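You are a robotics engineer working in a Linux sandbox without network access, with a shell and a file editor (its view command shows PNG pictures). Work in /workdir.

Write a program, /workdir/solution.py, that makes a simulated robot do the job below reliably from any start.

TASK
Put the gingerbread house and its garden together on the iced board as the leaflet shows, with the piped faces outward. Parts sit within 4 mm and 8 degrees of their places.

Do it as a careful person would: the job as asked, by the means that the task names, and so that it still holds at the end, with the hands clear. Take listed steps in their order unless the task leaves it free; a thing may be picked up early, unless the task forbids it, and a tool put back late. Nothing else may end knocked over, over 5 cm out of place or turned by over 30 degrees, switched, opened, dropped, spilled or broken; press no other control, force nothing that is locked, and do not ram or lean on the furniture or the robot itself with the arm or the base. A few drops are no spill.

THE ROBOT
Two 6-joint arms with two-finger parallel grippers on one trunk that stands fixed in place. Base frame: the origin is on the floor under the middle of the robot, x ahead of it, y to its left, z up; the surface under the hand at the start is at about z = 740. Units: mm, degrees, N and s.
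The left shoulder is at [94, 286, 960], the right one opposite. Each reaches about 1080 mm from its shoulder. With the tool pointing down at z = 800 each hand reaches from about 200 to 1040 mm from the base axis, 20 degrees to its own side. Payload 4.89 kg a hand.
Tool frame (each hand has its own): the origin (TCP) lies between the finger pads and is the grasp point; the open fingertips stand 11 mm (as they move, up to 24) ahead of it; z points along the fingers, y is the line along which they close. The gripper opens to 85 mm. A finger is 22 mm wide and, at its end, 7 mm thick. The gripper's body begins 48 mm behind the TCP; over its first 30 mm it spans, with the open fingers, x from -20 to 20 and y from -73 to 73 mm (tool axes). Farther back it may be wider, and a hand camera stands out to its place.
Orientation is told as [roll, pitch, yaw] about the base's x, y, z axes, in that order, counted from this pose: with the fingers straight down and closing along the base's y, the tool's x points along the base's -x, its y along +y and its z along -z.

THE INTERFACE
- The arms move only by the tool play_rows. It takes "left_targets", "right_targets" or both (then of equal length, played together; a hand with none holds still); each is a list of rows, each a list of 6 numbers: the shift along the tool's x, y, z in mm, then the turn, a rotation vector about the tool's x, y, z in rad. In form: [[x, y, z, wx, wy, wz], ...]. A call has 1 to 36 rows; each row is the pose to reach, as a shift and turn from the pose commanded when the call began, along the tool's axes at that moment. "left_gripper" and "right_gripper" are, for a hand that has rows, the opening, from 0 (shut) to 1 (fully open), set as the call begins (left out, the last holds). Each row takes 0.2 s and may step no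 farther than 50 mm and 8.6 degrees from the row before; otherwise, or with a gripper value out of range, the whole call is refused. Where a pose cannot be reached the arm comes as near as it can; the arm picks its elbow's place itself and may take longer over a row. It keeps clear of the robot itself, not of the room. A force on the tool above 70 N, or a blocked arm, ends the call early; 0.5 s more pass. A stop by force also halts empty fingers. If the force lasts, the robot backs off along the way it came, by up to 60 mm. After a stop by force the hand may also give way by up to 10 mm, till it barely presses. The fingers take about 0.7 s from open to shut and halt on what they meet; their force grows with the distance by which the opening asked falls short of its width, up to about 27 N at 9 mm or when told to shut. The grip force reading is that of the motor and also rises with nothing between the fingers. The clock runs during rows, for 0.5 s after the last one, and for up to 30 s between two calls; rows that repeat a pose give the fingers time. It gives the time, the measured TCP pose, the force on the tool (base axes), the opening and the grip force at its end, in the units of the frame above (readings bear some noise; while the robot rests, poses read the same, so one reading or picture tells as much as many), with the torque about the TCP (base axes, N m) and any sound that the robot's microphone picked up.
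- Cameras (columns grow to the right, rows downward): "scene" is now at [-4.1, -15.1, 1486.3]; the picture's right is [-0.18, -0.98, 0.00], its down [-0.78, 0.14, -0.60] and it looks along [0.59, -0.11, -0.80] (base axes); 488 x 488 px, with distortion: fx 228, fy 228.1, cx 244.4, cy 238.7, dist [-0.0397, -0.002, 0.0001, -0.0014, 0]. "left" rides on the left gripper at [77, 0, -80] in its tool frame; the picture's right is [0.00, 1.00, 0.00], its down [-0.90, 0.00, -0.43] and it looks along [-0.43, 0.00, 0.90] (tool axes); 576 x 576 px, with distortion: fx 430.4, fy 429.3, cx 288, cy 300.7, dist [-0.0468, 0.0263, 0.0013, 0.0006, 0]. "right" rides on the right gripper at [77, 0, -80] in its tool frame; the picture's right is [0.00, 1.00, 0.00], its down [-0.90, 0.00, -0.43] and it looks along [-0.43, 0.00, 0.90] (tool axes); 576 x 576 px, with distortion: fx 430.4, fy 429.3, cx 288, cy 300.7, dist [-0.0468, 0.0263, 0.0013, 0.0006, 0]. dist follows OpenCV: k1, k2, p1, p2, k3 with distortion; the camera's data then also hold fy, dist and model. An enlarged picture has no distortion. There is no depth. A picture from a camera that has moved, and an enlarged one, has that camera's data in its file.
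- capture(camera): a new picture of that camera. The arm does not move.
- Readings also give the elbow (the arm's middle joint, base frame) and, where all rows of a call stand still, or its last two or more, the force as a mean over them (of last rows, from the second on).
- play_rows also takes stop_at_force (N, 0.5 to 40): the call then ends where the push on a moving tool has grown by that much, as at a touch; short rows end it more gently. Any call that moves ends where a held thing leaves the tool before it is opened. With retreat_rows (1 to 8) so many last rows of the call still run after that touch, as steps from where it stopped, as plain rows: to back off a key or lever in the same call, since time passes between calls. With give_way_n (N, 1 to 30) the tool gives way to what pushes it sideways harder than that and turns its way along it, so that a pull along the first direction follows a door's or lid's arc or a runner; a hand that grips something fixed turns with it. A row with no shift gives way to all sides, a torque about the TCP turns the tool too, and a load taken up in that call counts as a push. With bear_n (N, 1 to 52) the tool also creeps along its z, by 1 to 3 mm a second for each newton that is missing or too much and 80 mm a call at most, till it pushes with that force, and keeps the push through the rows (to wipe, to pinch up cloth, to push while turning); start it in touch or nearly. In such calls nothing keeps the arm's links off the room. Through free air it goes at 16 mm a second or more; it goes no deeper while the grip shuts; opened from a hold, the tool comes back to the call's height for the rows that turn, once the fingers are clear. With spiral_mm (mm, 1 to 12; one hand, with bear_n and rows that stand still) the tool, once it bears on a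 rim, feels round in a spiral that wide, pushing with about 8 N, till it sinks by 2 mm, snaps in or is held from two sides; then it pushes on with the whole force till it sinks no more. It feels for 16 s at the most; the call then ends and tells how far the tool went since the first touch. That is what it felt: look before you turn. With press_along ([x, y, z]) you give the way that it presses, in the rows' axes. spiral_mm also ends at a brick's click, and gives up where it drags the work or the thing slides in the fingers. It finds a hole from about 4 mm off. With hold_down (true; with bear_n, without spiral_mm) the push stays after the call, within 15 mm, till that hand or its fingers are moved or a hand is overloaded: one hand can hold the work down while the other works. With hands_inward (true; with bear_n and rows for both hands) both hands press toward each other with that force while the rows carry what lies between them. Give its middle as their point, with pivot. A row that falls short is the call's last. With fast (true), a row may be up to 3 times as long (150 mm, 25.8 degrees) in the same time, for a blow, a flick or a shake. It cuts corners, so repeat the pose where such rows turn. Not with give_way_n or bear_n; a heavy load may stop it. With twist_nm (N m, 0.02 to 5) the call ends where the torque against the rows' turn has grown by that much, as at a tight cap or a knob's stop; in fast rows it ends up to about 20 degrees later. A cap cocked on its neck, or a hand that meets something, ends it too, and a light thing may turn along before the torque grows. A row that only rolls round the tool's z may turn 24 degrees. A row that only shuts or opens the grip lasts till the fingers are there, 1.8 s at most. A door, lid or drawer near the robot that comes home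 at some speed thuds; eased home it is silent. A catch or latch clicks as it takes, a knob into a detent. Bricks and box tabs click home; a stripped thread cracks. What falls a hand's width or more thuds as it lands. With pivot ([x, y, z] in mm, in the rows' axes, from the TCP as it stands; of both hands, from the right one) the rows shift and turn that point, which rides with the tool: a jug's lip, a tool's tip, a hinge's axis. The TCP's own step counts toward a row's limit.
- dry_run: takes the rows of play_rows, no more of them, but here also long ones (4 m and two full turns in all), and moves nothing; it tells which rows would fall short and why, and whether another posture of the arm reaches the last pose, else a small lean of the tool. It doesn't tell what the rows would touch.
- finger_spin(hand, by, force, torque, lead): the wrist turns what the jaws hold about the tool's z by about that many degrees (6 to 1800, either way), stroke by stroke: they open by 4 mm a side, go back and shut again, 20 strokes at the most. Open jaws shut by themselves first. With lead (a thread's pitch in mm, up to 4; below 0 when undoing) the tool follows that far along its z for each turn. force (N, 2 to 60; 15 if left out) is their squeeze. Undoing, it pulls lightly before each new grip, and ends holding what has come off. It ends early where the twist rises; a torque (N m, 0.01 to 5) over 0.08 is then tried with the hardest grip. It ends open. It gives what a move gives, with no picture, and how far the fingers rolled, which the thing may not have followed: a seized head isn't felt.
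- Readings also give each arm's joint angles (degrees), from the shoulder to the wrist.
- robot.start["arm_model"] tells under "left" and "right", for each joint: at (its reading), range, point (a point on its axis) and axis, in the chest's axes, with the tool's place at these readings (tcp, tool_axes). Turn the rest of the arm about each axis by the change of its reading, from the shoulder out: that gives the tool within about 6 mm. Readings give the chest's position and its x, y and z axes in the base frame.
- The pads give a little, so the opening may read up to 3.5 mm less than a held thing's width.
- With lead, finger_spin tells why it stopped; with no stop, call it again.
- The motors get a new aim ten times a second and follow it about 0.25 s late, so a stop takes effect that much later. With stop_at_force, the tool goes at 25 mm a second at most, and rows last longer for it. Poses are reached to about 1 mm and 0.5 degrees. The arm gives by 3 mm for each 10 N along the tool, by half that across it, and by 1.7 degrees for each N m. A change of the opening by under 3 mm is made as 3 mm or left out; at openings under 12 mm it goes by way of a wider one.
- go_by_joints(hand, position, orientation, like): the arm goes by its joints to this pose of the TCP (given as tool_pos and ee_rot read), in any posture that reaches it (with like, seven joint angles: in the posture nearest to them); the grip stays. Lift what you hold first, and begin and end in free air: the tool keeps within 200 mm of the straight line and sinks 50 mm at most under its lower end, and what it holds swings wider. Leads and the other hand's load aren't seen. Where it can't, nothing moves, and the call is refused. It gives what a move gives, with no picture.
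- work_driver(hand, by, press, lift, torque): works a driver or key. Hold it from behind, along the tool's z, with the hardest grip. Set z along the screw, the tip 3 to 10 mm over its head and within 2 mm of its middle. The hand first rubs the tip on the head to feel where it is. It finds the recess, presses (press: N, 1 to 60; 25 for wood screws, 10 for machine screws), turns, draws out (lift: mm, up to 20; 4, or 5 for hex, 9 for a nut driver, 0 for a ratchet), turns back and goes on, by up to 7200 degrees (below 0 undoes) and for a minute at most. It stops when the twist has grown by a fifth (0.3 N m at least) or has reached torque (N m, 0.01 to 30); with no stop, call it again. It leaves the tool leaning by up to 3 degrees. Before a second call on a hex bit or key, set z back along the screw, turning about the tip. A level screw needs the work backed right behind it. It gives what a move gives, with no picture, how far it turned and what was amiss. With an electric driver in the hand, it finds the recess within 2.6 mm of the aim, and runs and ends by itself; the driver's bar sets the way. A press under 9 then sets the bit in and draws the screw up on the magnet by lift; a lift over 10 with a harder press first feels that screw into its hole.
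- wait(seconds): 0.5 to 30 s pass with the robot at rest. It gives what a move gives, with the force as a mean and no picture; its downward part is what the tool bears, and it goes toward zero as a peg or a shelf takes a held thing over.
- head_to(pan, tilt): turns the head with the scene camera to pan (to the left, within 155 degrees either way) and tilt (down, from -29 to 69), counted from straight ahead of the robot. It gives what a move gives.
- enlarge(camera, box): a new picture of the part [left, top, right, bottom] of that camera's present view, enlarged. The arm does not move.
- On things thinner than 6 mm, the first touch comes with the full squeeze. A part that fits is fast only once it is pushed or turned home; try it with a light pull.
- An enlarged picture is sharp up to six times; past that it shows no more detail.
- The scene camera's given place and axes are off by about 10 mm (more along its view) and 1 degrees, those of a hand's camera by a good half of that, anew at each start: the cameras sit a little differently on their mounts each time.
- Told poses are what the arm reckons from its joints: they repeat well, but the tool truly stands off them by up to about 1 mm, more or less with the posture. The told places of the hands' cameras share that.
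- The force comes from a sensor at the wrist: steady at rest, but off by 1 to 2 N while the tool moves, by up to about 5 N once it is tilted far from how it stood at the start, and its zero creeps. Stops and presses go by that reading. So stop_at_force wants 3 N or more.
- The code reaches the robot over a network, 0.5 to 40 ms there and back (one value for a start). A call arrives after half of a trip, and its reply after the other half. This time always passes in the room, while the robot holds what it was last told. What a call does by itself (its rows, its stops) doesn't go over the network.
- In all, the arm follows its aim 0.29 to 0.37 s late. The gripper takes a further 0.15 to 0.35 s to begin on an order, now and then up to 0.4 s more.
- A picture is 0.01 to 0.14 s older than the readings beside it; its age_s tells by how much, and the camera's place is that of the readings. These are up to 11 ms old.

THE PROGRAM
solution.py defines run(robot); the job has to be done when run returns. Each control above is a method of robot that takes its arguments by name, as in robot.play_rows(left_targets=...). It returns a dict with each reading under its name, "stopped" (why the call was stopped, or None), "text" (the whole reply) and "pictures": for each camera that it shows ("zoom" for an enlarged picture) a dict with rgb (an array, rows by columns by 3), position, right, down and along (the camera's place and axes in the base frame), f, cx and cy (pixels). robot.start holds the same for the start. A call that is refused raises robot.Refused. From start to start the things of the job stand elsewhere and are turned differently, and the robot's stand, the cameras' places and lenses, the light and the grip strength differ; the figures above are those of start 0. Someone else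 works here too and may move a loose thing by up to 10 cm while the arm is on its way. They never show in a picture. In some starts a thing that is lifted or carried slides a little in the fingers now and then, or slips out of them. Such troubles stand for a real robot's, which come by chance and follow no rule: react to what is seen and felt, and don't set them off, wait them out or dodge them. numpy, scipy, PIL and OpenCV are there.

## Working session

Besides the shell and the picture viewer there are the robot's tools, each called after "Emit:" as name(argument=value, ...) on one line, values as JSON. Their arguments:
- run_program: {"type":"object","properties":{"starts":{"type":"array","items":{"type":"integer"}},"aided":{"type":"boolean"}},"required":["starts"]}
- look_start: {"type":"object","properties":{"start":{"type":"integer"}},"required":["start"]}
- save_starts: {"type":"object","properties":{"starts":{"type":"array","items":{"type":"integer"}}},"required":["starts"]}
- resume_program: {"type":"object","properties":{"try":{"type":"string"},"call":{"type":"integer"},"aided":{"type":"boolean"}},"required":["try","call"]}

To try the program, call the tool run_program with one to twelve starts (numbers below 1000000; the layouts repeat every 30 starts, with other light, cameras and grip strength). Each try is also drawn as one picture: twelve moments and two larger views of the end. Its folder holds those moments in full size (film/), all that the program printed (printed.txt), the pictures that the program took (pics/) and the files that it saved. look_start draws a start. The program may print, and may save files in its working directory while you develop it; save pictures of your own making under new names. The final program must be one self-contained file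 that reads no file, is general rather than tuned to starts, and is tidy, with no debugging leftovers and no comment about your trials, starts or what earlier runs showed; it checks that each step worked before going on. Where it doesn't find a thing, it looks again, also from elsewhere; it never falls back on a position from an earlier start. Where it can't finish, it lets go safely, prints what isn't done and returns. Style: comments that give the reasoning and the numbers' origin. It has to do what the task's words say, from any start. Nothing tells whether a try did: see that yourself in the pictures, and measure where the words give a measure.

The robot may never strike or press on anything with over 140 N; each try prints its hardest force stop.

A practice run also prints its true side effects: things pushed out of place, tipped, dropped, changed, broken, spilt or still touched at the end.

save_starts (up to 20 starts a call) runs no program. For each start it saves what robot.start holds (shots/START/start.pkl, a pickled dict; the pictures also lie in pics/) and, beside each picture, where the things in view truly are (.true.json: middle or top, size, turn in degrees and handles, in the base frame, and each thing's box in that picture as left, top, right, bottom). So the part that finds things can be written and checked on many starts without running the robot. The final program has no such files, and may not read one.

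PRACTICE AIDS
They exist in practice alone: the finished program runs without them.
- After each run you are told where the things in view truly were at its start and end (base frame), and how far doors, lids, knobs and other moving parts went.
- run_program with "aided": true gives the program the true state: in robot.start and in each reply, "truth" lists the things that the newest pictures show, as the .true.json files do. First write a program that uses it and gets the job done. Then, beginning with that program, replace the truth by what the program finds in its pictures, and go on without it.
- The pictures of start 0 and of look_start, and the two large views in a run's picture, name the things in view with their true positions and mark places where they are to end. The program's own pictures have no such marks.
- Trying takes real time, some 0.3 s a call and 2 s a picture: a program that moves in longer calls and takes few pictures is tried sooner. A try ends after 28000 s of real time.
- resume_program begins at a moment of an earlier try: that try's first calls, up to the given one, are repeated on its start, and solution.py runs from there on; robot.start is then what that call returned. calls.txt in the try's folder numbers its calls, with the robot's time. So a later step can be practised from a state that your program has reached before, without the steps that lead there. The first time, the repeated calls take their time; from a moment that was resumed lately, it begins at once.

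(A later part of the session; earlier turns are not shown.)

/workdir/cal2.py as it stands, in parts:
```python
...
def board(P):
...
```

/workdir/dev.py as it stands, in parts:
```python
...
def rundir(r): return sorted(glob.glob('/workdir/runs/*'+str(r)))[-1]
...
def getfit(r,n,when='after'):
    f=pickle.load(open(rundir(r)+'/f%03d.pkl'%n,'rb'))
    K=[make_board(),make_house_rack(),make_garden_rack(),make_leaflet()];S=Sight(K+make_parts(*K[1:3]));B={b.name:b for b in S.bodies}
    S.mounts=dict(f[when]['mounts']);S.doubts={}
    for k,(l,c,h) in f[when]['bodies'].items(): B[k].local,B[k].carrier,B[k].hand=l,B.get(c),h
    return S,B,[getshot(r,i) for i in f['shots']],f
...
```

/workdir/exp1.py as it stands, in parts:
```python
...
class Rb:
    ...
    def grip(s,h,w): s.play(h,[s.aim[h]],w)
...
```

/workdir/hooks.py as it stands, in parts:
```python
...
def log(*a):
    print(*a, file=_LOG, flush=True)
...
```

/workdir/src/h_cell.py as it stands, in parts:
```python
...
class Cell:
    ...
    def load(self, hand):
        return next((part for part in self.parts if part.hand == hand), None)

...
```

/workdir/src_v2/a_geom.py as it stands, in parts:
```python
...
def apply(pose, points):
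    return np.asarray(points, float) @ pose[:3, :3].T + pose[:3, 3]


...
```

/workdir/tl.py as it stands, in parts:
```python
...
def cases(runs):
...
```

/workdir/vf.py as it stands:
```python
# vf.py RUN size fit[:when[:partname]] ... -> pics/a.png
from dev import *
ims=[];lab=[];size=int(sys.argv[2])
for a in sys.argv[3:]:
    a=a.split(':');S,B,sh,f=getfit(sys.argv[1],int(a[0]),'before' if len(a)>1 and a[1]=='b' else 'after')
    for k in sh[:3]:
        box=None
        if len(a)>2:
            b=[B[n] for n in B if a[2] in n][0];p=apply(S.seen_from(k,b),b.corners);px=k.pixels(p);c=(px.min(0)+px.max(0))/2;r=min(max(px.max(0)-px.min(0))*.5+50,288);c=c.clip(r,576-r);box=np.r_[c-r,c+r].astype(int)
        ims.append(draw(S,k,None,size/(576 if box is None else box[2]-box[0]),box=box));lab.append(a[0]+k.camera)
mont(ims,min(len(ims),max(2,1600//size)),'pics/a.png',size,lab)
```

View /workdir/pics/a.png

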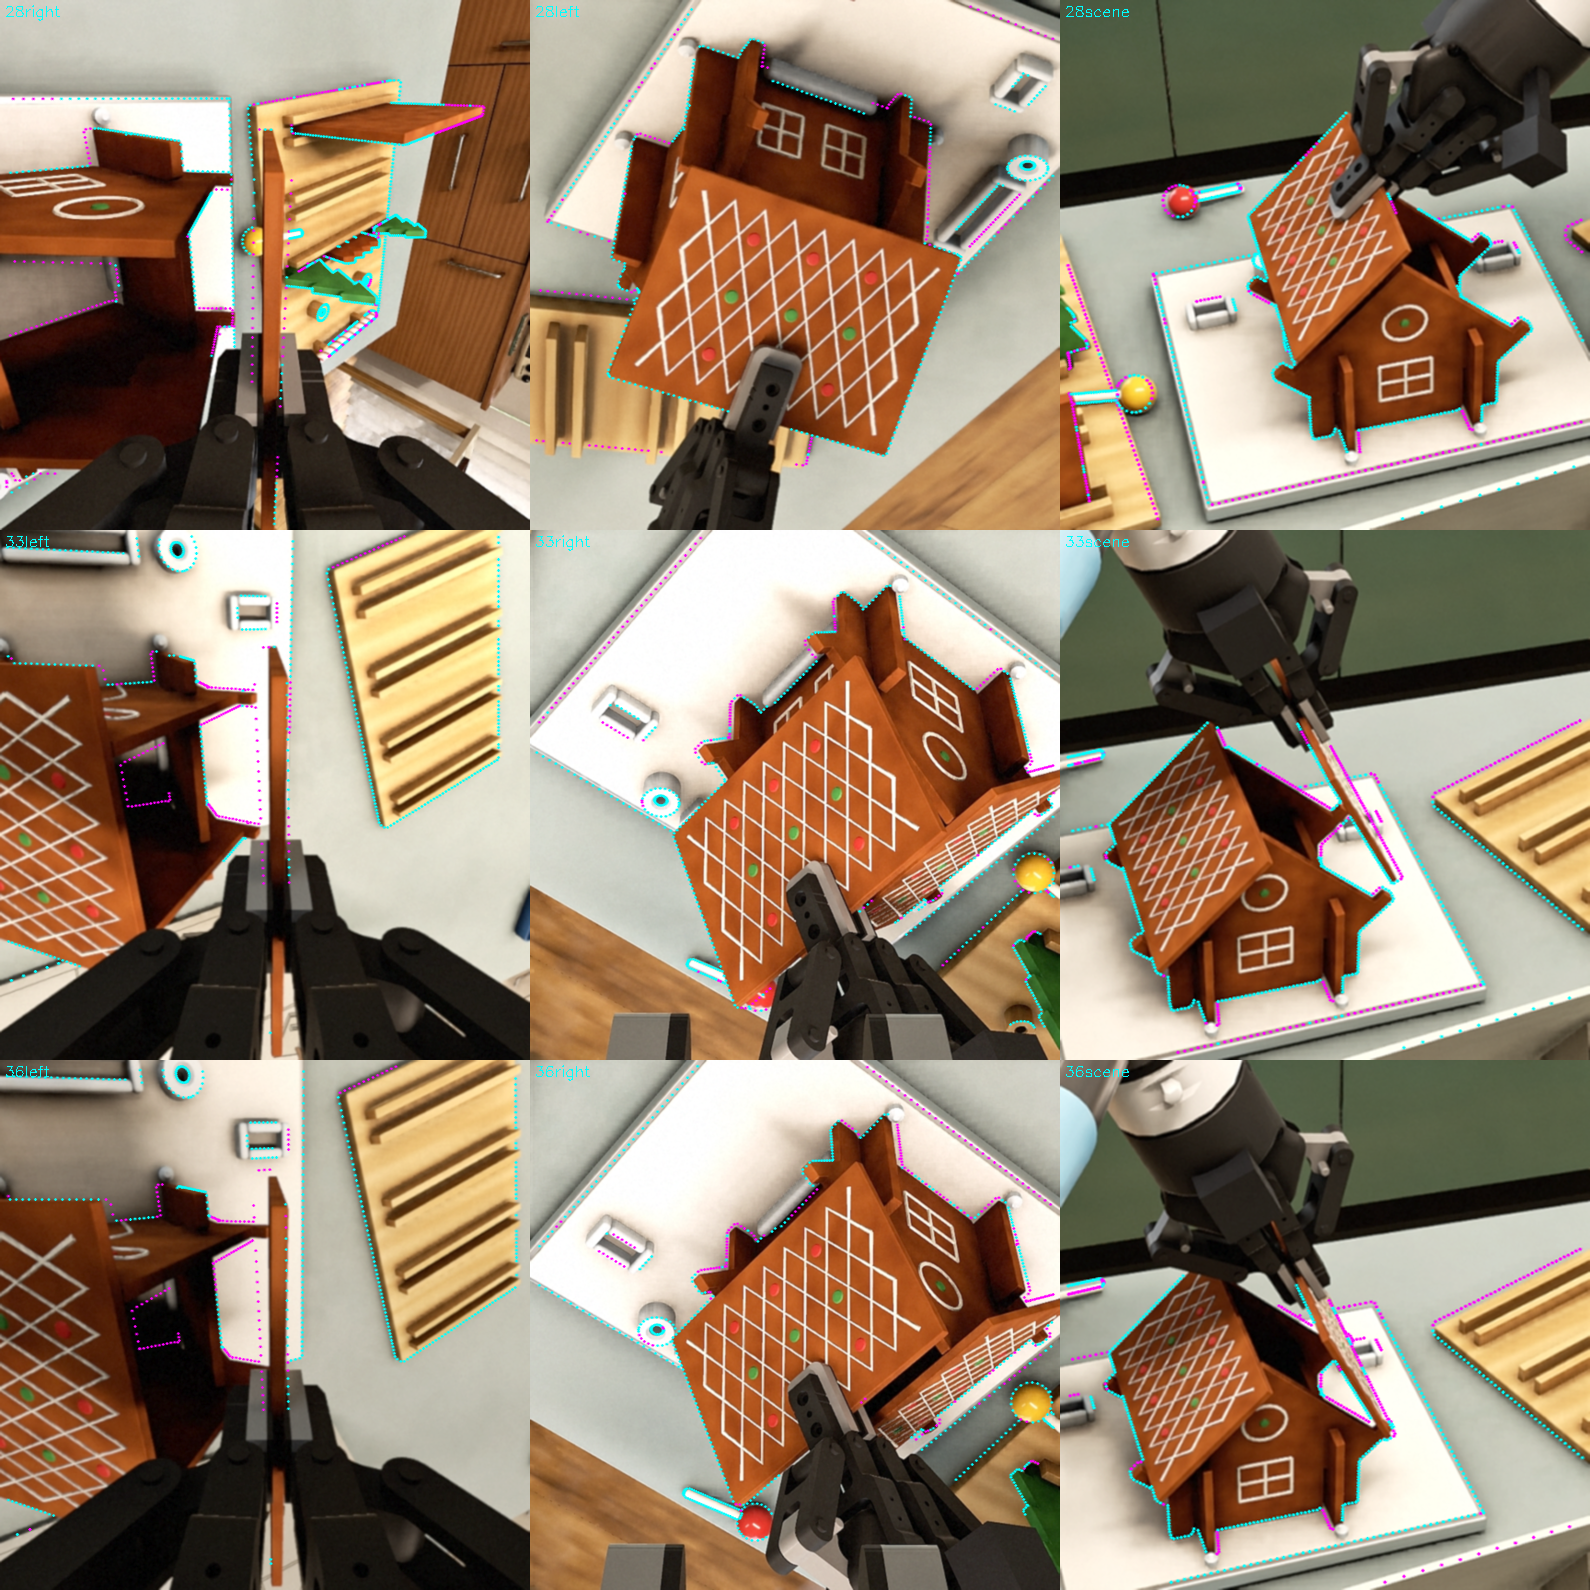

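```bash
cd /workdir; cat > sh.sh <<'E'
#!/bin/bash
# sh.sh RUN FROMPATTERN : compact log
awk -v p="$2" '$0~p{f=1} f' runs/*$1/log.txt | sed 's/the force on the tool changed by as much as was asked.*/touch/; s/; the commanded.*//; s/stopped in //; s/ lollipop//g; s/  */ /g; s/\[ /[/g; s/-0\. /0 /g; s/\. / /g; s/\.\]/]/g' | grep -v -E "^ mounts|^peer|^ idle|^ width|fit [0-9]+ \[[0-9, ]*\] max|fit [0-9]+ \[[0-9, ]*\] (house rack|garden rack|leaflet|board)" | sed -E 's/^ fit ([0-9]+) \[([0-9]+)[^]]*\]/ f\1 s\2/; s/ max [0-9.]+//; s/^ board.*(red \[)/ \1/' | cut -c1-${3:-150}
E
chmod +x sh.sh; ./sh.sh 023_start11 "plan call .* fence" | head -70; echo; ./sh.sh 023_start9 "plan call .* fence"
```

```text
plan call 353 fence 
 cost 10.8 moves 1
take call 353 fence ('left', 'last', 'tilt 45/45')
 f48 s126 fence [-0.2 0.6 0.1 0 0 0 ] 0.85; garden rack [-1.2 0.1 -0.1 0 0 0 ] 0.93;
 jaws 0 -> 5.1, 28.7 N
put call 365 fence ('left', 'last', 'tilt 45/45')
 f49 s129 fence [0.7 0 -1.1 0.2 0 0 ] 0.62; board [0.6 0.9 0.4 0 0 0 ] 0.47;
 f50 s129 fence [-0.9 -0.1 -0.8 0.3 1 0 ] 0.67;
 f51 s132 fence [0.4 0 0.1 0.4 0.3 0 ] 0.73; board [0.2 0 0.6 0 0 0.1] 0.53;
 f52 s132 fence [0.2 0 -0.9 0.3 1.1 0 ] 0.72;
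 f53 s135 fence [0.2 -0.3 -0.2 -0.2 0.1 0.2] 0.72; board [0.1 -0.1 0.7 0 0 0 ] 0.49;
 f54 s135 fence [-2 0 -0.1 0.3 1 -0.1] 0.77;
check call 390 fence ('left', 'last', 'tilt 45/45')
 f55 s138 fence [0.5 0.2 -0.1 -2.6 0 -0.3] 0.48; board [0.6 -0.7 0.8 0 0 0 ] 0.62;
 f56 s143 fence [0.8 2.3 -0.1 -0.7 0 0.2] 0.46; board [-0.2 0.3 -0.2 0 0 -0.2] 0.63;
MISHAP call 401 the fence isn't where it was let go
search call 401 fence
 f61 s144 fence [-2.3 0.3 -2.7 -4.2 -0.3 -0.9] 0.92;
 f62 s144 fence [0.4 0.3 -0.2 -2 -0.3 -0.8] 0.97;
 f63 s144 fence [0.3 1 -2.2 -5.6 -0.5 0 ] 0.30;
 f64 s144 fence [1.4 1.2 -1.8 -8.1 -1 -0.4] 0.27;
 red [990.8 45.2 750.1] -29.0; yellow [673.8 29.7 750.8] -11.3;
plan call 413 red 
 cost 19.4 moves 2
take call 413 red ('left', 'spare', 'tilt 38/63')
 f66 s150 red [-0.1 0 0.1 1.5 0.2 0 ] 0.79;
 jaws 20 -> 21.9, 5.0 N
 f68 s153 red [-0.1 0.1 0 1.3 0.3 0 ] 0.84;
put call 429 red ('left', 'spare', 'tilt 38/63')
 f70 s156 red [0.1 0 0.1 0.6 -1.5 0 ] 0.85;
 f72 s159 red [0 0 0.1 0.1 -1.4 0 ] 0.97;
 f74 s162 red [0 -0.1 0 -1.8 0.4 0 ] 0.82;
check call 450 red ('left', 'spare', 'tilt 38/63')
 f76 s165 red [0 0 0 0.6 -1.3 0 ] 0.75;
plan call 453 red 
 cost 2.8 moves 1
take call 455 red ('right', 'last', 'tilt 37/37')
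 f78 s168 red [0 0 0 -1.5 -0.5 0 ] 0.66;
 jaws 20 -> 21.6, 3.2 N
 f80 s171 red [0 0 -0.1 0.8 -0.1 0 ] 0.62;
put call 471 red ('right', 'last', 'tilt 37/37')
MISHAP call 471 the right hand has no clear way
plan call 472 red 
 cost 13.7 moves 2
lay call 473 red ('right', 'spare', 'tilt 37/54')
check call 478 red ('right', 'spare', 'tilt 37/54')
 f82 s174 red [0.1 0.1 -0.2 -1 0.5 0 ] 0.94;
plan call 481 red 
 cost 9.8 moves 1
take call 481 red ('right', 'last', 'tilt 53/29')
 f84 s177 red [0.2 0 -0.2 0 -1.7 0 ] 0.97;
 jaws 20 -> 21.9, 3.3 N
 f86 s180 red [0 0 0 -0.4 2 0 ] 0.81;
put call 496 red ('right', 'last', 'tilt 53/29')
 f88 s183 red [0 0.1 -0.1 -1.3 -1.2 0 ] 0.94;
 f90 s186 red [0 0 -0.1 0.3 0 0 ] 0.93;
 f92 s189 red [0 0 0.1 0.4 0 0 ] 0.85;
check call 519 red ('right', 'last', 'tilt 53/29')
 f94 s192 red [0 0 0 0.2 -0.2 0 ] 0.96;
 => off [-2.2 3.7 -0.4 10.7 -8.3 -176.5] 0.56
plan call 524 yellow 
 cost 15.2 moves 2
take call 526 yellow ('left', 'spare', 'tilt 14/0')
 f96 s195 yellow [0 0 0.1 0.9 1.4 0 ] 0.97;
 jaws 20 -> 21.9, 5.0 N
lay call 539 yellow ('left', 'spare', 'tilt 14/0')
check call 543 yellow ('left', 'spare', 'tilt 14/0')
 f98 s198 yellow [0 0 0.2 1.3 0.8 0 ] 0.98;
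plan call 546 yellow 
 cost 6.2 moves 1

plan call 379 fence 
 cost inf moves 0
 plan took 26s
MISHAP call 379 the fence can't be brought to its place
real 910s
```

```bash
cd /workdir; export OMP_NUM_THREADS=1 OPENBLAS_NUM_THREADS=1; ./sh.sh 023_start11 "plan call 546" | head -24; python3 vf.py 023_start11 300 53:a:fence 56:a:fence 78:a:red 80:a:red 94:a:red
```

```text
plan call 546 yellow 
 cost 6.2 moves 1
take call 546 yellow ('left', 'last', 'tilt 38/43')
 f100 s201 yellow [0.1 0 0.2 -0.5 -0.6 0 ] 1.00;
 jaws 20 -> 21.3, 2.5 N
 f102 s204 yellow [-0.1 -0.1 0 0.1 1.1 0 ] 0.81;
put call 562 yellow ('left', 'last', 'tilt 38/43')
 f104 s207 yellow [0.1 0 -0.1 0.6 0 0 ] 0.83;
 f106 s210 yellow [0 0.1 0 0.4 -0.6 0 ] 0.87;
MISHAP call 579 the yellow has slipped out
search call 585 yellow
 f111 s213 yellow [-0.2 0 0.1 -0.7 2.9 0 ] 0.91;
 f112 s213 yellow [-0.1 0 0.1 -0.7 2.8 0 ] 0.91;
 red [858.5 -186.3 802.9] -90.5; yellow [616.3 -755 764.3] 19.9;
plan call 598 yellow 
 cost 13.1 moves 2
 plan took 11s
take call 599 yellow ('right', 'spare', 'tilt 20/0')
 f114 s219 yellow [-0.1 0.1 -0.1 -0.5 0.8 0 ] 0.43;
MISHAP call 604 the yellow isn't where it was
search call 604 yellow
 f119 s222 yellow [-0.1 0 0 -0.1 0.4 0 ] 0.90;
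 red [858.5 -186.5 802.9] -90.5; yellow [620.4 -779.1 754.8] 3.1;
plan call 617 yellow 
```

View /workdir/pics/a.png

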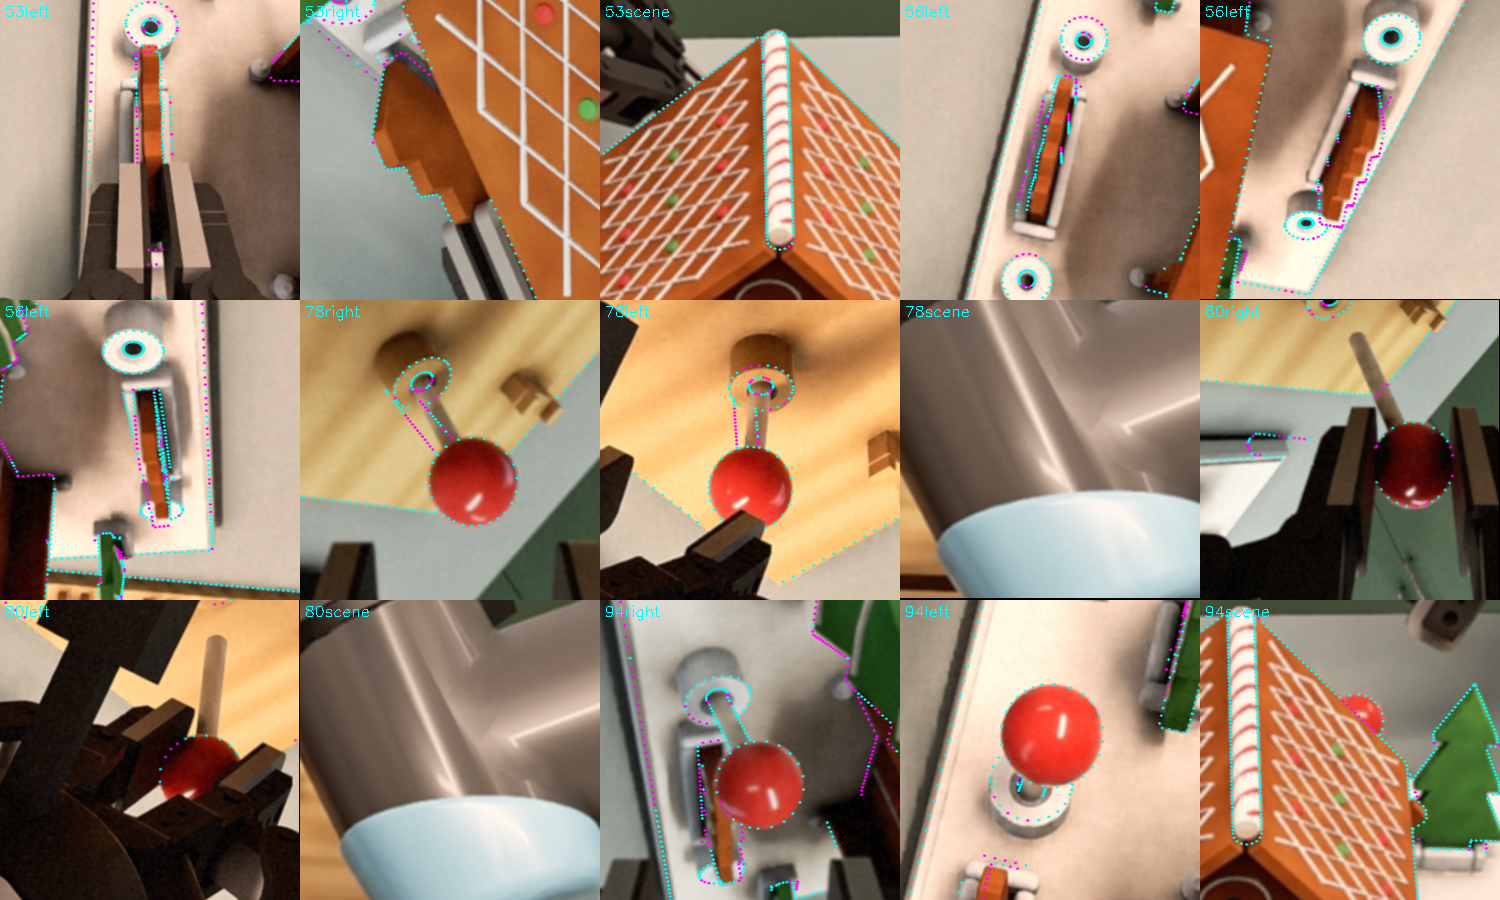

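```bash
cd /workdir
cat > te.py <<'E'
# te.py [new] runs: lollipop fit errors against truth
from tl import *
def tru(r,f,name):
    for n in f['shots']:
        for t in pickle.load(open(rundir(r)+'/s%03d.pkl'%n,'rb'))['truth'] or []:
            if t['name']==name: return t
def err(p,k,t):
    pose=k.tools[p.hand]@p.pose if p.hand else p.pose
    return np.linalg.norm(apply(pose,(0,0,-18.5))-t['centre']),np.degrees(np.arccos(pose[2,2]))-t['tilt']
if __name__=='__main__':
  for r in sys.argv[1:]:
    out=[]
    for _,n,name in cases([r]):
        S,B,sh,f=getfit(r,n);t=tru(r,f,name);p=B[name]
        if t is None: out.append('%d?'%n);continue
        e,a=err(p,sh[0],t);out.append('%s%d%s:%.0f/%+.0f(%d)%s'%(name[0],n,'H' if p.hand else '',e,a,t['tilt'],'!' if e>2.7 or abs(a)>6 else ''))
    print(r,*out,flush=True)
E
export OMP_NUM_THREADS=1 OPENBLAS_NUM_THREADS=1; python3 te.py $(for s in 6 10 11 12 13 14 15 16 17 20; do echo 023_start$s; done)
```

```text
023_start6 r72:3/-1(77)! r74H:3/-0(76)! r76H:2/+0(2) r78H:3/+0(0) r80H:3/+4(0) r82:2/-0(6) r84:3/-0(6)! r86H:6/+0(4)! r88H:1/+1(3) r90H:1/-1(1) r92H:1/+1(1) r94:1/-2(6) y96:1/-1(80) y98H:2/+0(80) y100H:1/+1(2) y102H:1/-0(1) y104H:1/-1(1) y106:1/-0(7)
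023_start10 r58:2/+0(92) r60H:2/+0(92) r62H:1/-1(1) r64H:2/-1(1) r66H:5/+10(1)! r68H:4/+10(1)! r70H:4/+1(12)! r72H:2/-0(12) r74H:3/+2(1)! r76:4/-2(7)! y80:2/-1(80) y82H:2/+2(80) y84H:1/+0(3) y86H:2/-1(1) y88H:2/-0(1) y90:2/-3(7)
023_start11 r66:2/+3(80) r68H:1/+0(80) r70H:1/+1(3) r72H:2/-0(1) r74H:3/+4(1)! r76:5/+3(6)! r78:7/+0(6)! r80H:18/+47(6)! r82:2/-0(80) r84:2/-0(80) r86H:1/+1(80) r88H:1/+0(1) r90H:2/+1(0) r92H:4/+6(2)! r94:2/+2(7) y96:1/+1(93) y98:2/+0(80) y100:2/+0(80) y102H:3/+1(80) y104H:2/+1(1) y106H:1/-0(1) y114:635/+88(80)! y121:672/+3(80)! y128:650/+11(80)! y136:672/+3(80)! y145:649/+2(80)! y152:668/+17(80)!
023_start12 r62:2/-0(67) r64H:2/+1(68) r66H:2/-0(2) r68H:2/+0(1) r70H:2/+0(1) r72:2/-1(7) y74:2/-0(93) y76H:1/-0(93) y78H:2/+0(0) y80H:2/+0(0) y82H:2/+0(1) y84H:2/+1(1) y86H:2/-0(1) y88H:2/+0(1) y90H:2/-1(1) y92H:1/+0(1) y94H:1/-1(2) y96H:3/+3(1)! y98H:21/+50(4)! y100H:3/+2(47) y102H:2/+1(47) y104H:15/+52(3)! y106H:12/+47(3)!
023_start13 r7:2/+1(80) r9:2/+0(80) r80:2/+0(80) r82H:1/+5(80) r84H:3/-1(6) r86H:2/-1(2) r88H:2/-1(4) r90:3/-2(7) y92:1/-0(80) y94H:2/+2(80) y96H:1/-1(4) y98H:2/-1(1) y100H:2/+1(1) y102:2/-1(7)
023_start14 r59:3/+1(80)! r61:3/+0(80)! r63:1/-0(80) r65H:3/+0(80) r67H:1/+1(1) r69H:1/-0(1) r71H:1/-1(2) r73H:1/-1(2) r75H:1/+1(3) r77:2/+3(0) y79:1/-0(79) y81H:2/+1(79) y83H:2/-1(5) y85H:2/+0(1) y87H:1/+2(2) y89:2/+1(0)
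023_start15 r58:1/-0(80) r60H:1/+1(80) r62H:3/-1(8) r64H:2/+0(5) r66H:2/-1(2) r68:2/-0(6) r70:3/-0(6)! r72H:12/+35(6)! r74H:1/+0(38) r76H:1/-0(1) r78H:2/-0(1) r80:1/+0(0) y82:1/+0(80) y84H:1/+1(80) y86H:2/+0(6) y88H:2/-1(1) y90H:2/+0(0) y92H:17/+56(2)! y94H:17/+52(2)! y100:1/-0(80) y102:0/+0(80) y104H:1/+1(80) y106H:2/+1(1) y108H:2/+1(1) y110H:2/-1(2) y112:2/+2(2)
023_start16 r61:1/+0(80) r63H:2/+0(80) r65H:1/-0(1) r67H:0/-0(1) r69H:1/+1(0) r71:1/+0(0) r73:4/+1(0)! r75H:21/+63(1)! r77H:4/-1(64)! r79H:1/-1(2) r81H:1/-1(3) r83:2/+3(7) y85:1/+1(97) y87:1/+0(80) y89:1/-0(80) y91H:2/-1(80) y93H:1/-0(1) y95H:1/-1(1) y97H:3/+10(1)! y99H:1/-1(1) y101H:3/+10(1)! y103H:1/-1(1) y105H:3/+10(1)! y107H:1/-1(1) y109H:3/+10(1)! y111H:1/+1(10) y113H:1/-0(1) y115H:3/+9(1)! y117H:1/-1(1) y119H:4/+10(1)! y121H:1/-1(1) y123H:3/+10(1)! y125H:1/-1(1) y127H:4/+9(1)! y129H:1/+4(9) y131H:1/-3(4) y133H:1/-1(2) y135:1/+1(0)
023_start17 r65:2/+1(94) r67:1/+1(80) r69:1/+0(80) r71H:1/+0(80) r73H:1/-1(4) r75H:1/-1(1) r77H:1/+1(1) r79:1/+0(4) y81:1/-0(80) y88:1/+3(80) y90:2/+0(80) y92:1/-0(80) y99:1/-1(80) y106:2/-0(80) y113:2/-0(80) y120:2/-0(80) y127:2/-1(80)
023_start20 r61:1/+1(80) r63:2/+0(80) r65:1/+0(80) r67H:2/+1(80) r69H:0/+0(1) r71H:1/-0(1) r73H:0/+1(1) r75:1/+1(0) y77:1/+1(79) y79H:2/+4(79) y81H:2/+0(4) y83H:2/+4(1) y85H:2/-4(5) y87H:1/+3(4) y89H:2/+8(3)! y91H:1/+3(3) y93H:2/-1(5) y95H:1/+2(5) y97H:2/+0(2) y99:2/+1(7)
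```

```bash
cd /workdir; ls; wc -l src/*.py
```

```text
boardfit.py
build.py
cal0.pkl
cal0.py
cal1.pkl
cal1.py
cal2.py
cal3.pkl
cal3.py
cal3_14_12.pkl
cal3_15_14.pkl
cal3_16_12.pkl
cal3_16_15.pkl
cal4.py
cal5.py
dev.py
diag.py
exp1.py
exp1b.py
exp2.py
exp3.py
exp4.py
exp5.py
exp6.py
geofit.py
hooks.py
leaf.py
lib0.py
log.txt
mont.py
o1.txt
o2.txt
pics
planall.py
planf.py
rect.py
runs
sh.sh
shots
solution.py
src
src_v1
src_v2
start0
t.py
tab.py
te.py
tl.py
tp.py
tw.py
v1.py
vf.py
  159 src/a_geom.py
  194 src/b_model.py
  180 src/c_vision.py
  156 src/d_arm.py
  278 src/e_plan.py
  181 src/f_find.py
   87 src/g_robot.py
  210 src/h_cell.py
  241 src/i_job.py
 1686 total
```

```bash
cd /workdir; cat src/a_geom.py src/b_model.py
```

```text
import collections
import functools
import heapq
import itertools

import cv2
import numpy as np
from scipy.spatial import ConvexHull
from scipy.spatial.transform import Rotation

# ------------------------------------------------------------------ geometry
# Lengths are in mm and angles in degrees. A pose is a 4 x 4 matrix.

X, Y, Z = np.eye(3)


def unit(v):
    v = np.asarray(v, float)
    return v / np.maximum(np.linalg.norm(v, axis=-1, keepdims=True), 1e-9)


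def cross(a, b):
    """As numpy's, which is slow on small arrays."""
    return a[..., [1, 2, 0]] * b[..., [2, 0, 1]] - a[..., [2, 0, 1]] * b[..., [1, 2, 0]]


def frame(axes=np.eye(3), at=(0, 0, 0)):
    pose = np.eye(4)
    pose[:3, :3], pose[:3, 3] = axes, at
    return pose


def shift(*v):
    return frame(at=np.ravel(v))


def turn(axis, angle):
    return frame(Rotation.from_rotvec(np.radians(angle) * np.asarray(axis, float)).as_matrix())


def inv(pose):
    return frame(pose[:3, :3].T, -pose[:3, :3].T @ pose[:3, 3])


def apply(pose, points):
    return np.asarray(points, float) @ pose[:3, :3].T + pose[:3, 3]


def from_step(v):
    """The pose of a shift (mm) and a rotation vector (rad)."""
    return frame(Rotation.from_rotvec(v[3:]).as_matrix(), v[:3])


def to_step(pose):
    return np.r_[pose[:3, 3], Rotation.from_matrix(pose[:3, :3]).as_rotvec()]


def gap(a, b):
    """Distance and angle between two poses."""
    step = to_step(inv(a) @ b)
    return np.linalg.norm(step[:3]), np.degrees(np.linalg.norm(step[3:]))


def heading(angle):
    return np.multiply.outer(np.cos(np.radians(angle)), X) + np.multiply.outer(np.sin(np.radians(angle)), Y)


def bearing(v):
    return np.degrees(np.arctan2(v[1], v[0]))


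class Solid:
    """A convex piece of one material: its face planes, and samples along its edges."""

    def __init__(self, corners, material, spacing=4.0, fitted=True):
        self.corners, self.material = np.array(corners, float), material
        hull = ConvexHull(self.corners)
        self.planes = hull.equations[np.unique(hull.equations.round(5), axis=0, return_index=True)[1]]
        samples = []  # point, direction, and the normals of the two faces that meet there
        for i, face in enumerate(hull.simplices):
            for k, j in enumerate(hull.neighbors[i]):
                first, second = hull.equations[[i, j], :3]
                if fitted and i < j and first @ second < 0.9999:
                    a, b = self.corners[np.delete(face, k)]
                    n = max(1, round(np.linalg.norm(b - a) / spacing))
                    samples += [[a + (b - a) * (m + 0.5) / n, unit(b - a), first, second] for m in range(n)]
        self.edges = np.array(samples).reshape(-1, 4, 3)


def block(xs, ys, zs, material, **options):
    return Solid(list(itertools.product(xs, ys, zs)), material, **options)


def slab(outline, material, **options):
    """A piece of a biscuit: a convex outline in x and z, 7 mm thick along y."""
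    return Solid([(x, y, z) for x, z in outline for y in (-3.5, 3.5)], material, **options)


def rod(a, b, radius, material, sides=16, **options):
    a, b = np.array(a, float), np.array(b, float)
    u = unit(np.cross(b - a, [0.36, 0.48, 0.8]))
    v = unit(np.cross(b - a, u))
    angles = np.arange(sides) * 2 * np.pi / sides
    ring = radius * (np.outer(np.cos(angles), u) + np.outer(np.sin(angles), v))
    return Solid(np.r_[a + ring, b + ring], material, **options)


class Body:
    """A rigid thing. It rides on its carrier, if it has one; in a hand, its pose is in that tool's frame.

    Marks are thin solids that only lend their outlines to the fit and hide nothing.
    """

    def __init__(self, name, solids, marks=(), pose=None, hand=None):
        self.name, self.solids, self.marks = name, solids, marks
        self.set(pose, hand=hand)
        most = max(len(s.planes) for s in solids)
        self.planes = np.array([np.resize(s.planes, (most, 4)) for s in solids], np.float32)
        self.materials = np.array([s.material for s in solids], "U8")
        drawn = [*solids, *marks]
        self.edges = np.concatenate([s.edges for s in drawn])
        self.edge_materials = np.repeat([s.material for s in drawn], [len(s.edges) for s in drawn])
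        self.corners = np.concatenate([s.corners for s in solids])
        self.middle = (self.corners.min(0) + self.corners.max(0)) / 2
        self.half = self.corners.max(0) - self.middle
        self.radius = np.linalg.norm(self.corners - self.middle, axis=1).max()

    @property
    def pose(self):
        if self.carrier is None:
            return self.local
        return None if self.carrier.local is None else self.carrier.local @ self.local

    def set(self, pose, carrier=None, hand=None, pivot=(0, 0, 0)):
        """`pivot` is the point of the body about which it may have turned."""
        self.pivot = shift(pivot)
        self.local, self.carrier, self.hand = inv(carrier.pose) @ pose if carrier else pose, carrier, hand

    def distance(self, points):
        """How far points in the body's frame lie outside it; somewhat too little beside a sharp edge."""
        least = np.full(len(points), np.inf)
        for solid in self.solids:
            least = np.minimum(least, (solid.planes[:, :3] @ points.T + solid.planes[:, 3:]).max(0))
        return least

    def cast(self, origin, rays):
        """For unit rays in the body's frame: the distance to the first solid hit, and its material."""
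        distance, material = np.full(len(rays), np.inf), np.full(len(rays), "", "U8")
        near = np.linalg.norm(np.cross(self.middle - origin, rays), axis=1) < self.radius
        if near.any():
            normals = self.planes[..., :3]
            height = (normals @ origin + self.planes[..., 3]).astype(np.float32)
            rate = np.tensordot(rays[near].astype(np.float32), normals, (1, 2))
            t = -height / np.where(np.abs(rate) < 1e-7, 1e-7, rate)
            enter = np.where(rate <= -1e-7, t, 0).max(2)
            leave = np.where(rate > -1e-7, t, np.inf).min(2)
            enter = np.where((0 < enter) & (enter < leave), enter, np.inf)
            distance[near], material[near] = enter.min(1), self.materials[enter.argmin(1)]
        return distance, material


# -------------------------------------------------------------------- models
# Sizes were measured on enlarged pictures of the kit. Every thing has z up and its front (the piped face,
# the garden, the leaflet's print) toward -y; the origin is in the middle of its underside.

TABLE = 740.0
FLOOR = 16.0          # the top of the icing sheet over the table
RACK_FLOOR = 10.0
HOUSE = 30.0          # y of the house's middle on the board
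GABLE_SLOT = 40.0     # the walls' slots lie this far either side of their middle
APEX = 124.8          # the gables' height; they slope at 45 degrees down to their hooks
ROOF = 94.0           # a roof's length down the slope
HOOK = 95.3           # from a gable's apex down the slope to the hook that stops the roof
BALL = 11.5           # a lollipop's radius
STICK = 48.5          # from the middle of the ball to the tip of the stick
LYING = turn(Y, -80)  # a lollipop that rests on its ball and its tip, with the stick along x


def mirrored(outline):
    return [outline, [(-x, z) for x, z in outline]]


def rectangle(left, right, bottom, top):
    return [(left, bottom), (right, bottom), (right, top), (left, top)]


def wall_solids():
    pieces = [rectangle(-60, 60, 0, 34.5), [(-35.7, 34.5), (35.7, 34.5), (35.7, 66), (33.4, 70), (-33.4, 70), (-35.7, 66)],
              *mirrored([(44.3, 34.5), (60, 34.5), (60, 70), (46.6, 70), (44.3, 66)])]
    return [slab(piece, "biscuit", spacing=2.5) for piece in pieces]


def gable_solids():
    pieces = [[(-33.4, 0), (33.4, 0), (35.7, 4), (35.7, 35.8), (-35.7, 35.8), (-35.7, 4)],
              *mirrored([(46.6, 0), (58, 0), (58, 35.8), (44.3, 35.8), (44.3, 4)]),
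              [(-58, 35.8), (58, 35.8), (73.4, 51.4), (0, APEX), (-73.4, 51.4)],
              *mirrored([(67.4, 57.4), (73.4, 51.4), (79, 57.1), (73, 63.1)])]
    return [slab(piece, "biscuit", spacing=2.5) for piece in pieces]


def roof_solids():
    return [slab(rectangle(-65, 65, 0, ROOF), "biscuit", spacing=2.5)]


def tree_solids(height):
    tier = (height - 14) / 3
    pieces = [rectangle(-9.8, 9.8, 0, 14)]
    for i, (lower, upper) in enumerate(((23, 10.4), (17.8, 6.7), (12.7, 0.05))):
        z = 14 + i * tier
        pieces.append([(-lower, z), (lower, z), (upper, z + tier), (-upper, z + tier)])
    return [slab(piece, "green", spacing=2) for piece in pieces]


def fence_solids():
    pickets = [[(x - 7, 0), (x + 7, 0), (x + 7, 30), (x, 36), (x - 7, 30)] for x in (-21, -7, 7, 21)]
    return [slab(picket, "biscuit", spacing=2) for picket in pickets]


def candy_solids():
    """The candy stick; its origin is in its middle."""
    return [rod((-60, 0, 0), (60, 0, 0), 5, "sugar", spacing=2)]


def lollipop_solids(colour):
    """A lollipop; its origin is in the middle of the ball, and the stick points along -z."""
    k = np.arange(150) + 0.5
    height, angle = 1 - 2 * k / len(k), k * np.pi * (3 - 5 ** 0.5)
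    ball = np.c_[np.sqrt(1 - height ** 2) * np.cos(angle), np.sqrt(1 - height ** 2) * np.sin(angle), height]
    stick = np.r_[ring(0, 0, 1 - BALL, 3, 16), ring(0, 0, 1.3 - STICK, 3, 16), ring(0, 0, -STICK, 1.7, 16)]
    return [Solid(ball * (BALL + 0.1), colour), Solid(stick, "stick", spacing=1.5)]


def piped(a, b, width):
    """A round-topped ridge of icing on the board. Shadows blur its foot and ends, so only its top is fitted."""
    a, b = np.array([*a, 0.0]), np.array([*b, 0.0])
    across, radius = np.cross(Z, unit(b - a)), width / 2
    profile = [(-radius, FLOOR), (radius, FLOOR)]
    profile += [(radius * np.cos(t), 26.1 - radius + radius * np.sin(t)) for t in np.linspace(0, np.pi, 9)]
    ridge = Solid([end + across * x + Z * z for end in (a, b) for x, z in profile], "icing", spacing=2.5)
    ridge.edges = ridge.edges[(np.abs(ridge.edges[:, 1] @ unit(b - a)) > 0.99) & (ridge.edges[:, 0, 2] > FLOOR + 1)]
    return ridge


def ring(x, y, z, radius, sides=24):
    return heading(np.arange(sides) * 360 / sides) * radius + (x, y, z)


def disc(x, y, z, radius, material):
    return Solid(np.r_[ring(x, y, z - 0.02, radius), ring(x, y, z, radius)], material)


def make_board():
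    solids = [block((-130, 130), (-105, 105), (0, FLOOR), "silver", fitted=False)]
    marks = [block((-128.3, 128.3), (-103.3, 103.3), (FLOOR - 0.02, FLOOR), "sheet")]
    for x, y, half in ((-98, -50, 13.1), (98, -50, 13.1), (0, -82, 31.1)):  # sockets of the trees and the fence
        for side in (-1, 1):
            solids.append(piped((x - half + 4, y + side * 6.65), (x + half - 4, y + side * 6.65), 5))
            solids.append(piped((x + side * half, y - 6.5), (x + side * half, y + 6.5), 5))
    for side, other in itertools.product((-1, 1), repeat=2):  # the walls' grooves, and the beads at their ends
        x, y = side * GABLE_SLOT, HOUSE + other * 65.2
        solids.append(piped((x + other * 7.15, HOUSE - 25), (x + other * 7.15, HOUSE + 25), 5.7))
        solids.append(Solid(np.r_[ring(x, y, FLOOR, 4, 12), ring(x, y, 21.5, 4, 12), ring(x, y, 24.1, 1.5, 12)],
                            "bead", fitted=False))
    for x in (-53, 53):  # the lollipops' sockets; a chamfer 1.8 mm wide leads into each hole
        solids.append(rod((x, -80, FLOOR), (x, -80, 28.2), 10, "socket", fitted=False))
        marks += [disc(x, -80, 30, 10, "rim"), disc(x, -80, 28.3, 3.4, "hole")]
    return Body("board", solids, marks)


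class Rack(Body):
    """A wooden base with a pair of rails along x for each slot."""

    def __init__(self, name, half_x, half_y, half_rail, slots, solids=(), marks=()):
        rails = [block((-half_rail, half_rail), (y + side * 4.6, y + side * 10.6), (RACK_FLOOR, 22), "wood",
                       fitted=False) for y in slots for side in (-1, 1)]
        super().__init__(name, [block((-half_x, half_x), (-half_y, half_y), (0, RACK_FLOOR), "wood"), *rails, *solids],
                         marks)
        self.slots = slots


def make_house_rack():
    return Rack("house rack", 75, 115, 65, (-90, -30, 30, 90))


def make_garden_rack():
    solids, marks = [], []
    for side in (-1, 1):  # two holders for lollipops, and the candy stick's cradle
        solids.append(rod((side * 40, -60, RACK_FLOOR), (side * 40, -60, 23), 9, "wood", fitted=False))
        marks += [disc(side * 40, -60, 24, 9, "rim"), disc(side * 40, -60, 23.2, 3.45, "hole")]
        solids.append(block((side * 31, side * 39), (-125, -105), (RACK_FLOOR, 25), "wood", fitted=False))
    return Rack("garden rack", 100, 140, 75, (0, 60, 120), solids, marks)


def make_leaflet():
    profile = [(-96, 0), (-93, 0), (54, 262), (55.5, 264.5), (57.5, 264.5), (58.5, 262)]
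    panel = Solid([(x, y, z) for x in (-210, 210) for y, z in profile], "paper", 8)
    props = [Solid([(x + d, y, z) for d in (-1, 1) for y, z in ((-90, 2), (70, 2), (30, 212))], "paper", fitted=False)
             for x in (-126, 126)]
    # Its larger pictures, by their places across and up the panel, are easier to see than its edges.
    pictures = [rectangle(56.5, 143.5, 7.5, 78.5), rectangle(32, 98, 127, 161),
                [(-88.5, 86.5), (-70.5, 62), (-77.5, 47.5), (-97.5, 31), (-121, 40), (-126, 55)]]
    pictures += [[(u - 19, v), (u + 3, v + 21), (u + 19, v), (u, v - 20)]
                 for u, v in ((-149, 131), (-45, 138), (158, 138), (54, 227), (157, 227))]
    marks = [Solid([(u, 0.497 * v - 96 - d, 0.868 * v) for u, v in picture for d in (0, 0.02)], "ink", 6)
             for picture in pictures]
    return Body("leaflet", [panel, block((-210, 210), (-96, 96), (0, 1.5), "paper", spacing=8), *props], marks)


class Part(Body):
    """A piece of the kit: where its rack holds it at first, and where the leaflet puts it on the board."""

    def __init__(self, name, kind, solids, rack=None, racked=None, place=None):
        super().__init__(name, solids, pose=racked)
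        self.kind, self.carrier, self.place, self.grasp = kind, rack, place, None

    def hold(self):
        """The grasp in which the part now truly lies."""
        return self.grasp._replace(tool=inv(self.pose))

    def astray(self, pose, place):
        """How far a pose is from a place, as a share of the 4 mm or 8 degrees that the task allows."""
        distance = np.linalg.norm(apply(pose, self.middle) - apply(place, self.middle))
        axis = {"candy": 0, "lollipop": 2}.get(self.kind)  # these are round about an axis
        angle = gap(pose, place)[1] if axis is None else np.degrees(np.arccos(min(abs(pose[:, axis] @ place[:, axis]), 1)))
        return max(distance / 4, angle / 8)


def make_parts(house_rack, garden_rack):
    """The parts in the order of the leaflet's steps 2 to 8. Left and right are as seen from the garden."""
    def slot(x, y):
        return shift(x, y, RACK_FLOOR)

    def stand(x, y, angle=0):
        return shift(x, y, FLOOR) @ turn(Z, angle)

    def slope(side):
        return shift(0, HOUSE, FLOOR + APEX) @ turn(Z, 90 * side) @ turn(X, -45) @ shift(0, -3.5, -HOOK)

    ridge = shift(0, HOUSE, FLOOR + APEX + (5 + ROOF - HOOK) * 2 ** 0.5) @ turn(Z, 90)  # in the V between the roofs' edges
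    return [
        Part("right wall", "wall", wall_solids(), house_rack, slot(0, -90), stand(40, HOUSE, 90)),
        Part("left wall", "wall", wall_solids(), house_rack, slot(0, -30), stand(-40, HOUSE, -90)),
        Part("door gable", "gable", gable_solids(), house_rack, slot(0, 30), stand(0, HOUSE - GABLE_SLOT)),
        Part("window gable", "gable", gable_solids(), house_rack, slot(0, 90), stand(0, HOUSE + GABLE_SLOT, 180)),
        Part("right roof", "roof", roof_solids(), garden_rack, slot(0, 60), slope(1)),
        Part("left roof", "roof", roof_solids(), garden_rack, slot(0, 120), slope(-1)),
        Part("candy stick", "candy", candy_solids(), garden_rack, shift(0, -115, 25), ridge),
        Part("tall tree", "tree", tree_solids(88), garden_rack, slot(-70, 0), stand(-98, -50)),
        Part("short tree", "tree", tree_solids(60), garden_rack, slot(70, 0), stand(98, -50)),
        Part("fence", "fence", fence_solids(), garden_rack, slot(0, 0), stand(0, -82)),
        Part("red lollipop", "lollipop", lollipop_solids("red"), place=shift(-53, -80, FLOOR + STICK)),
        Part("yellow lollipop", "lollipop", lollipop_solids("yellow"), place=shift(53, -80, FLOOR + STICK)),
    ]
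```

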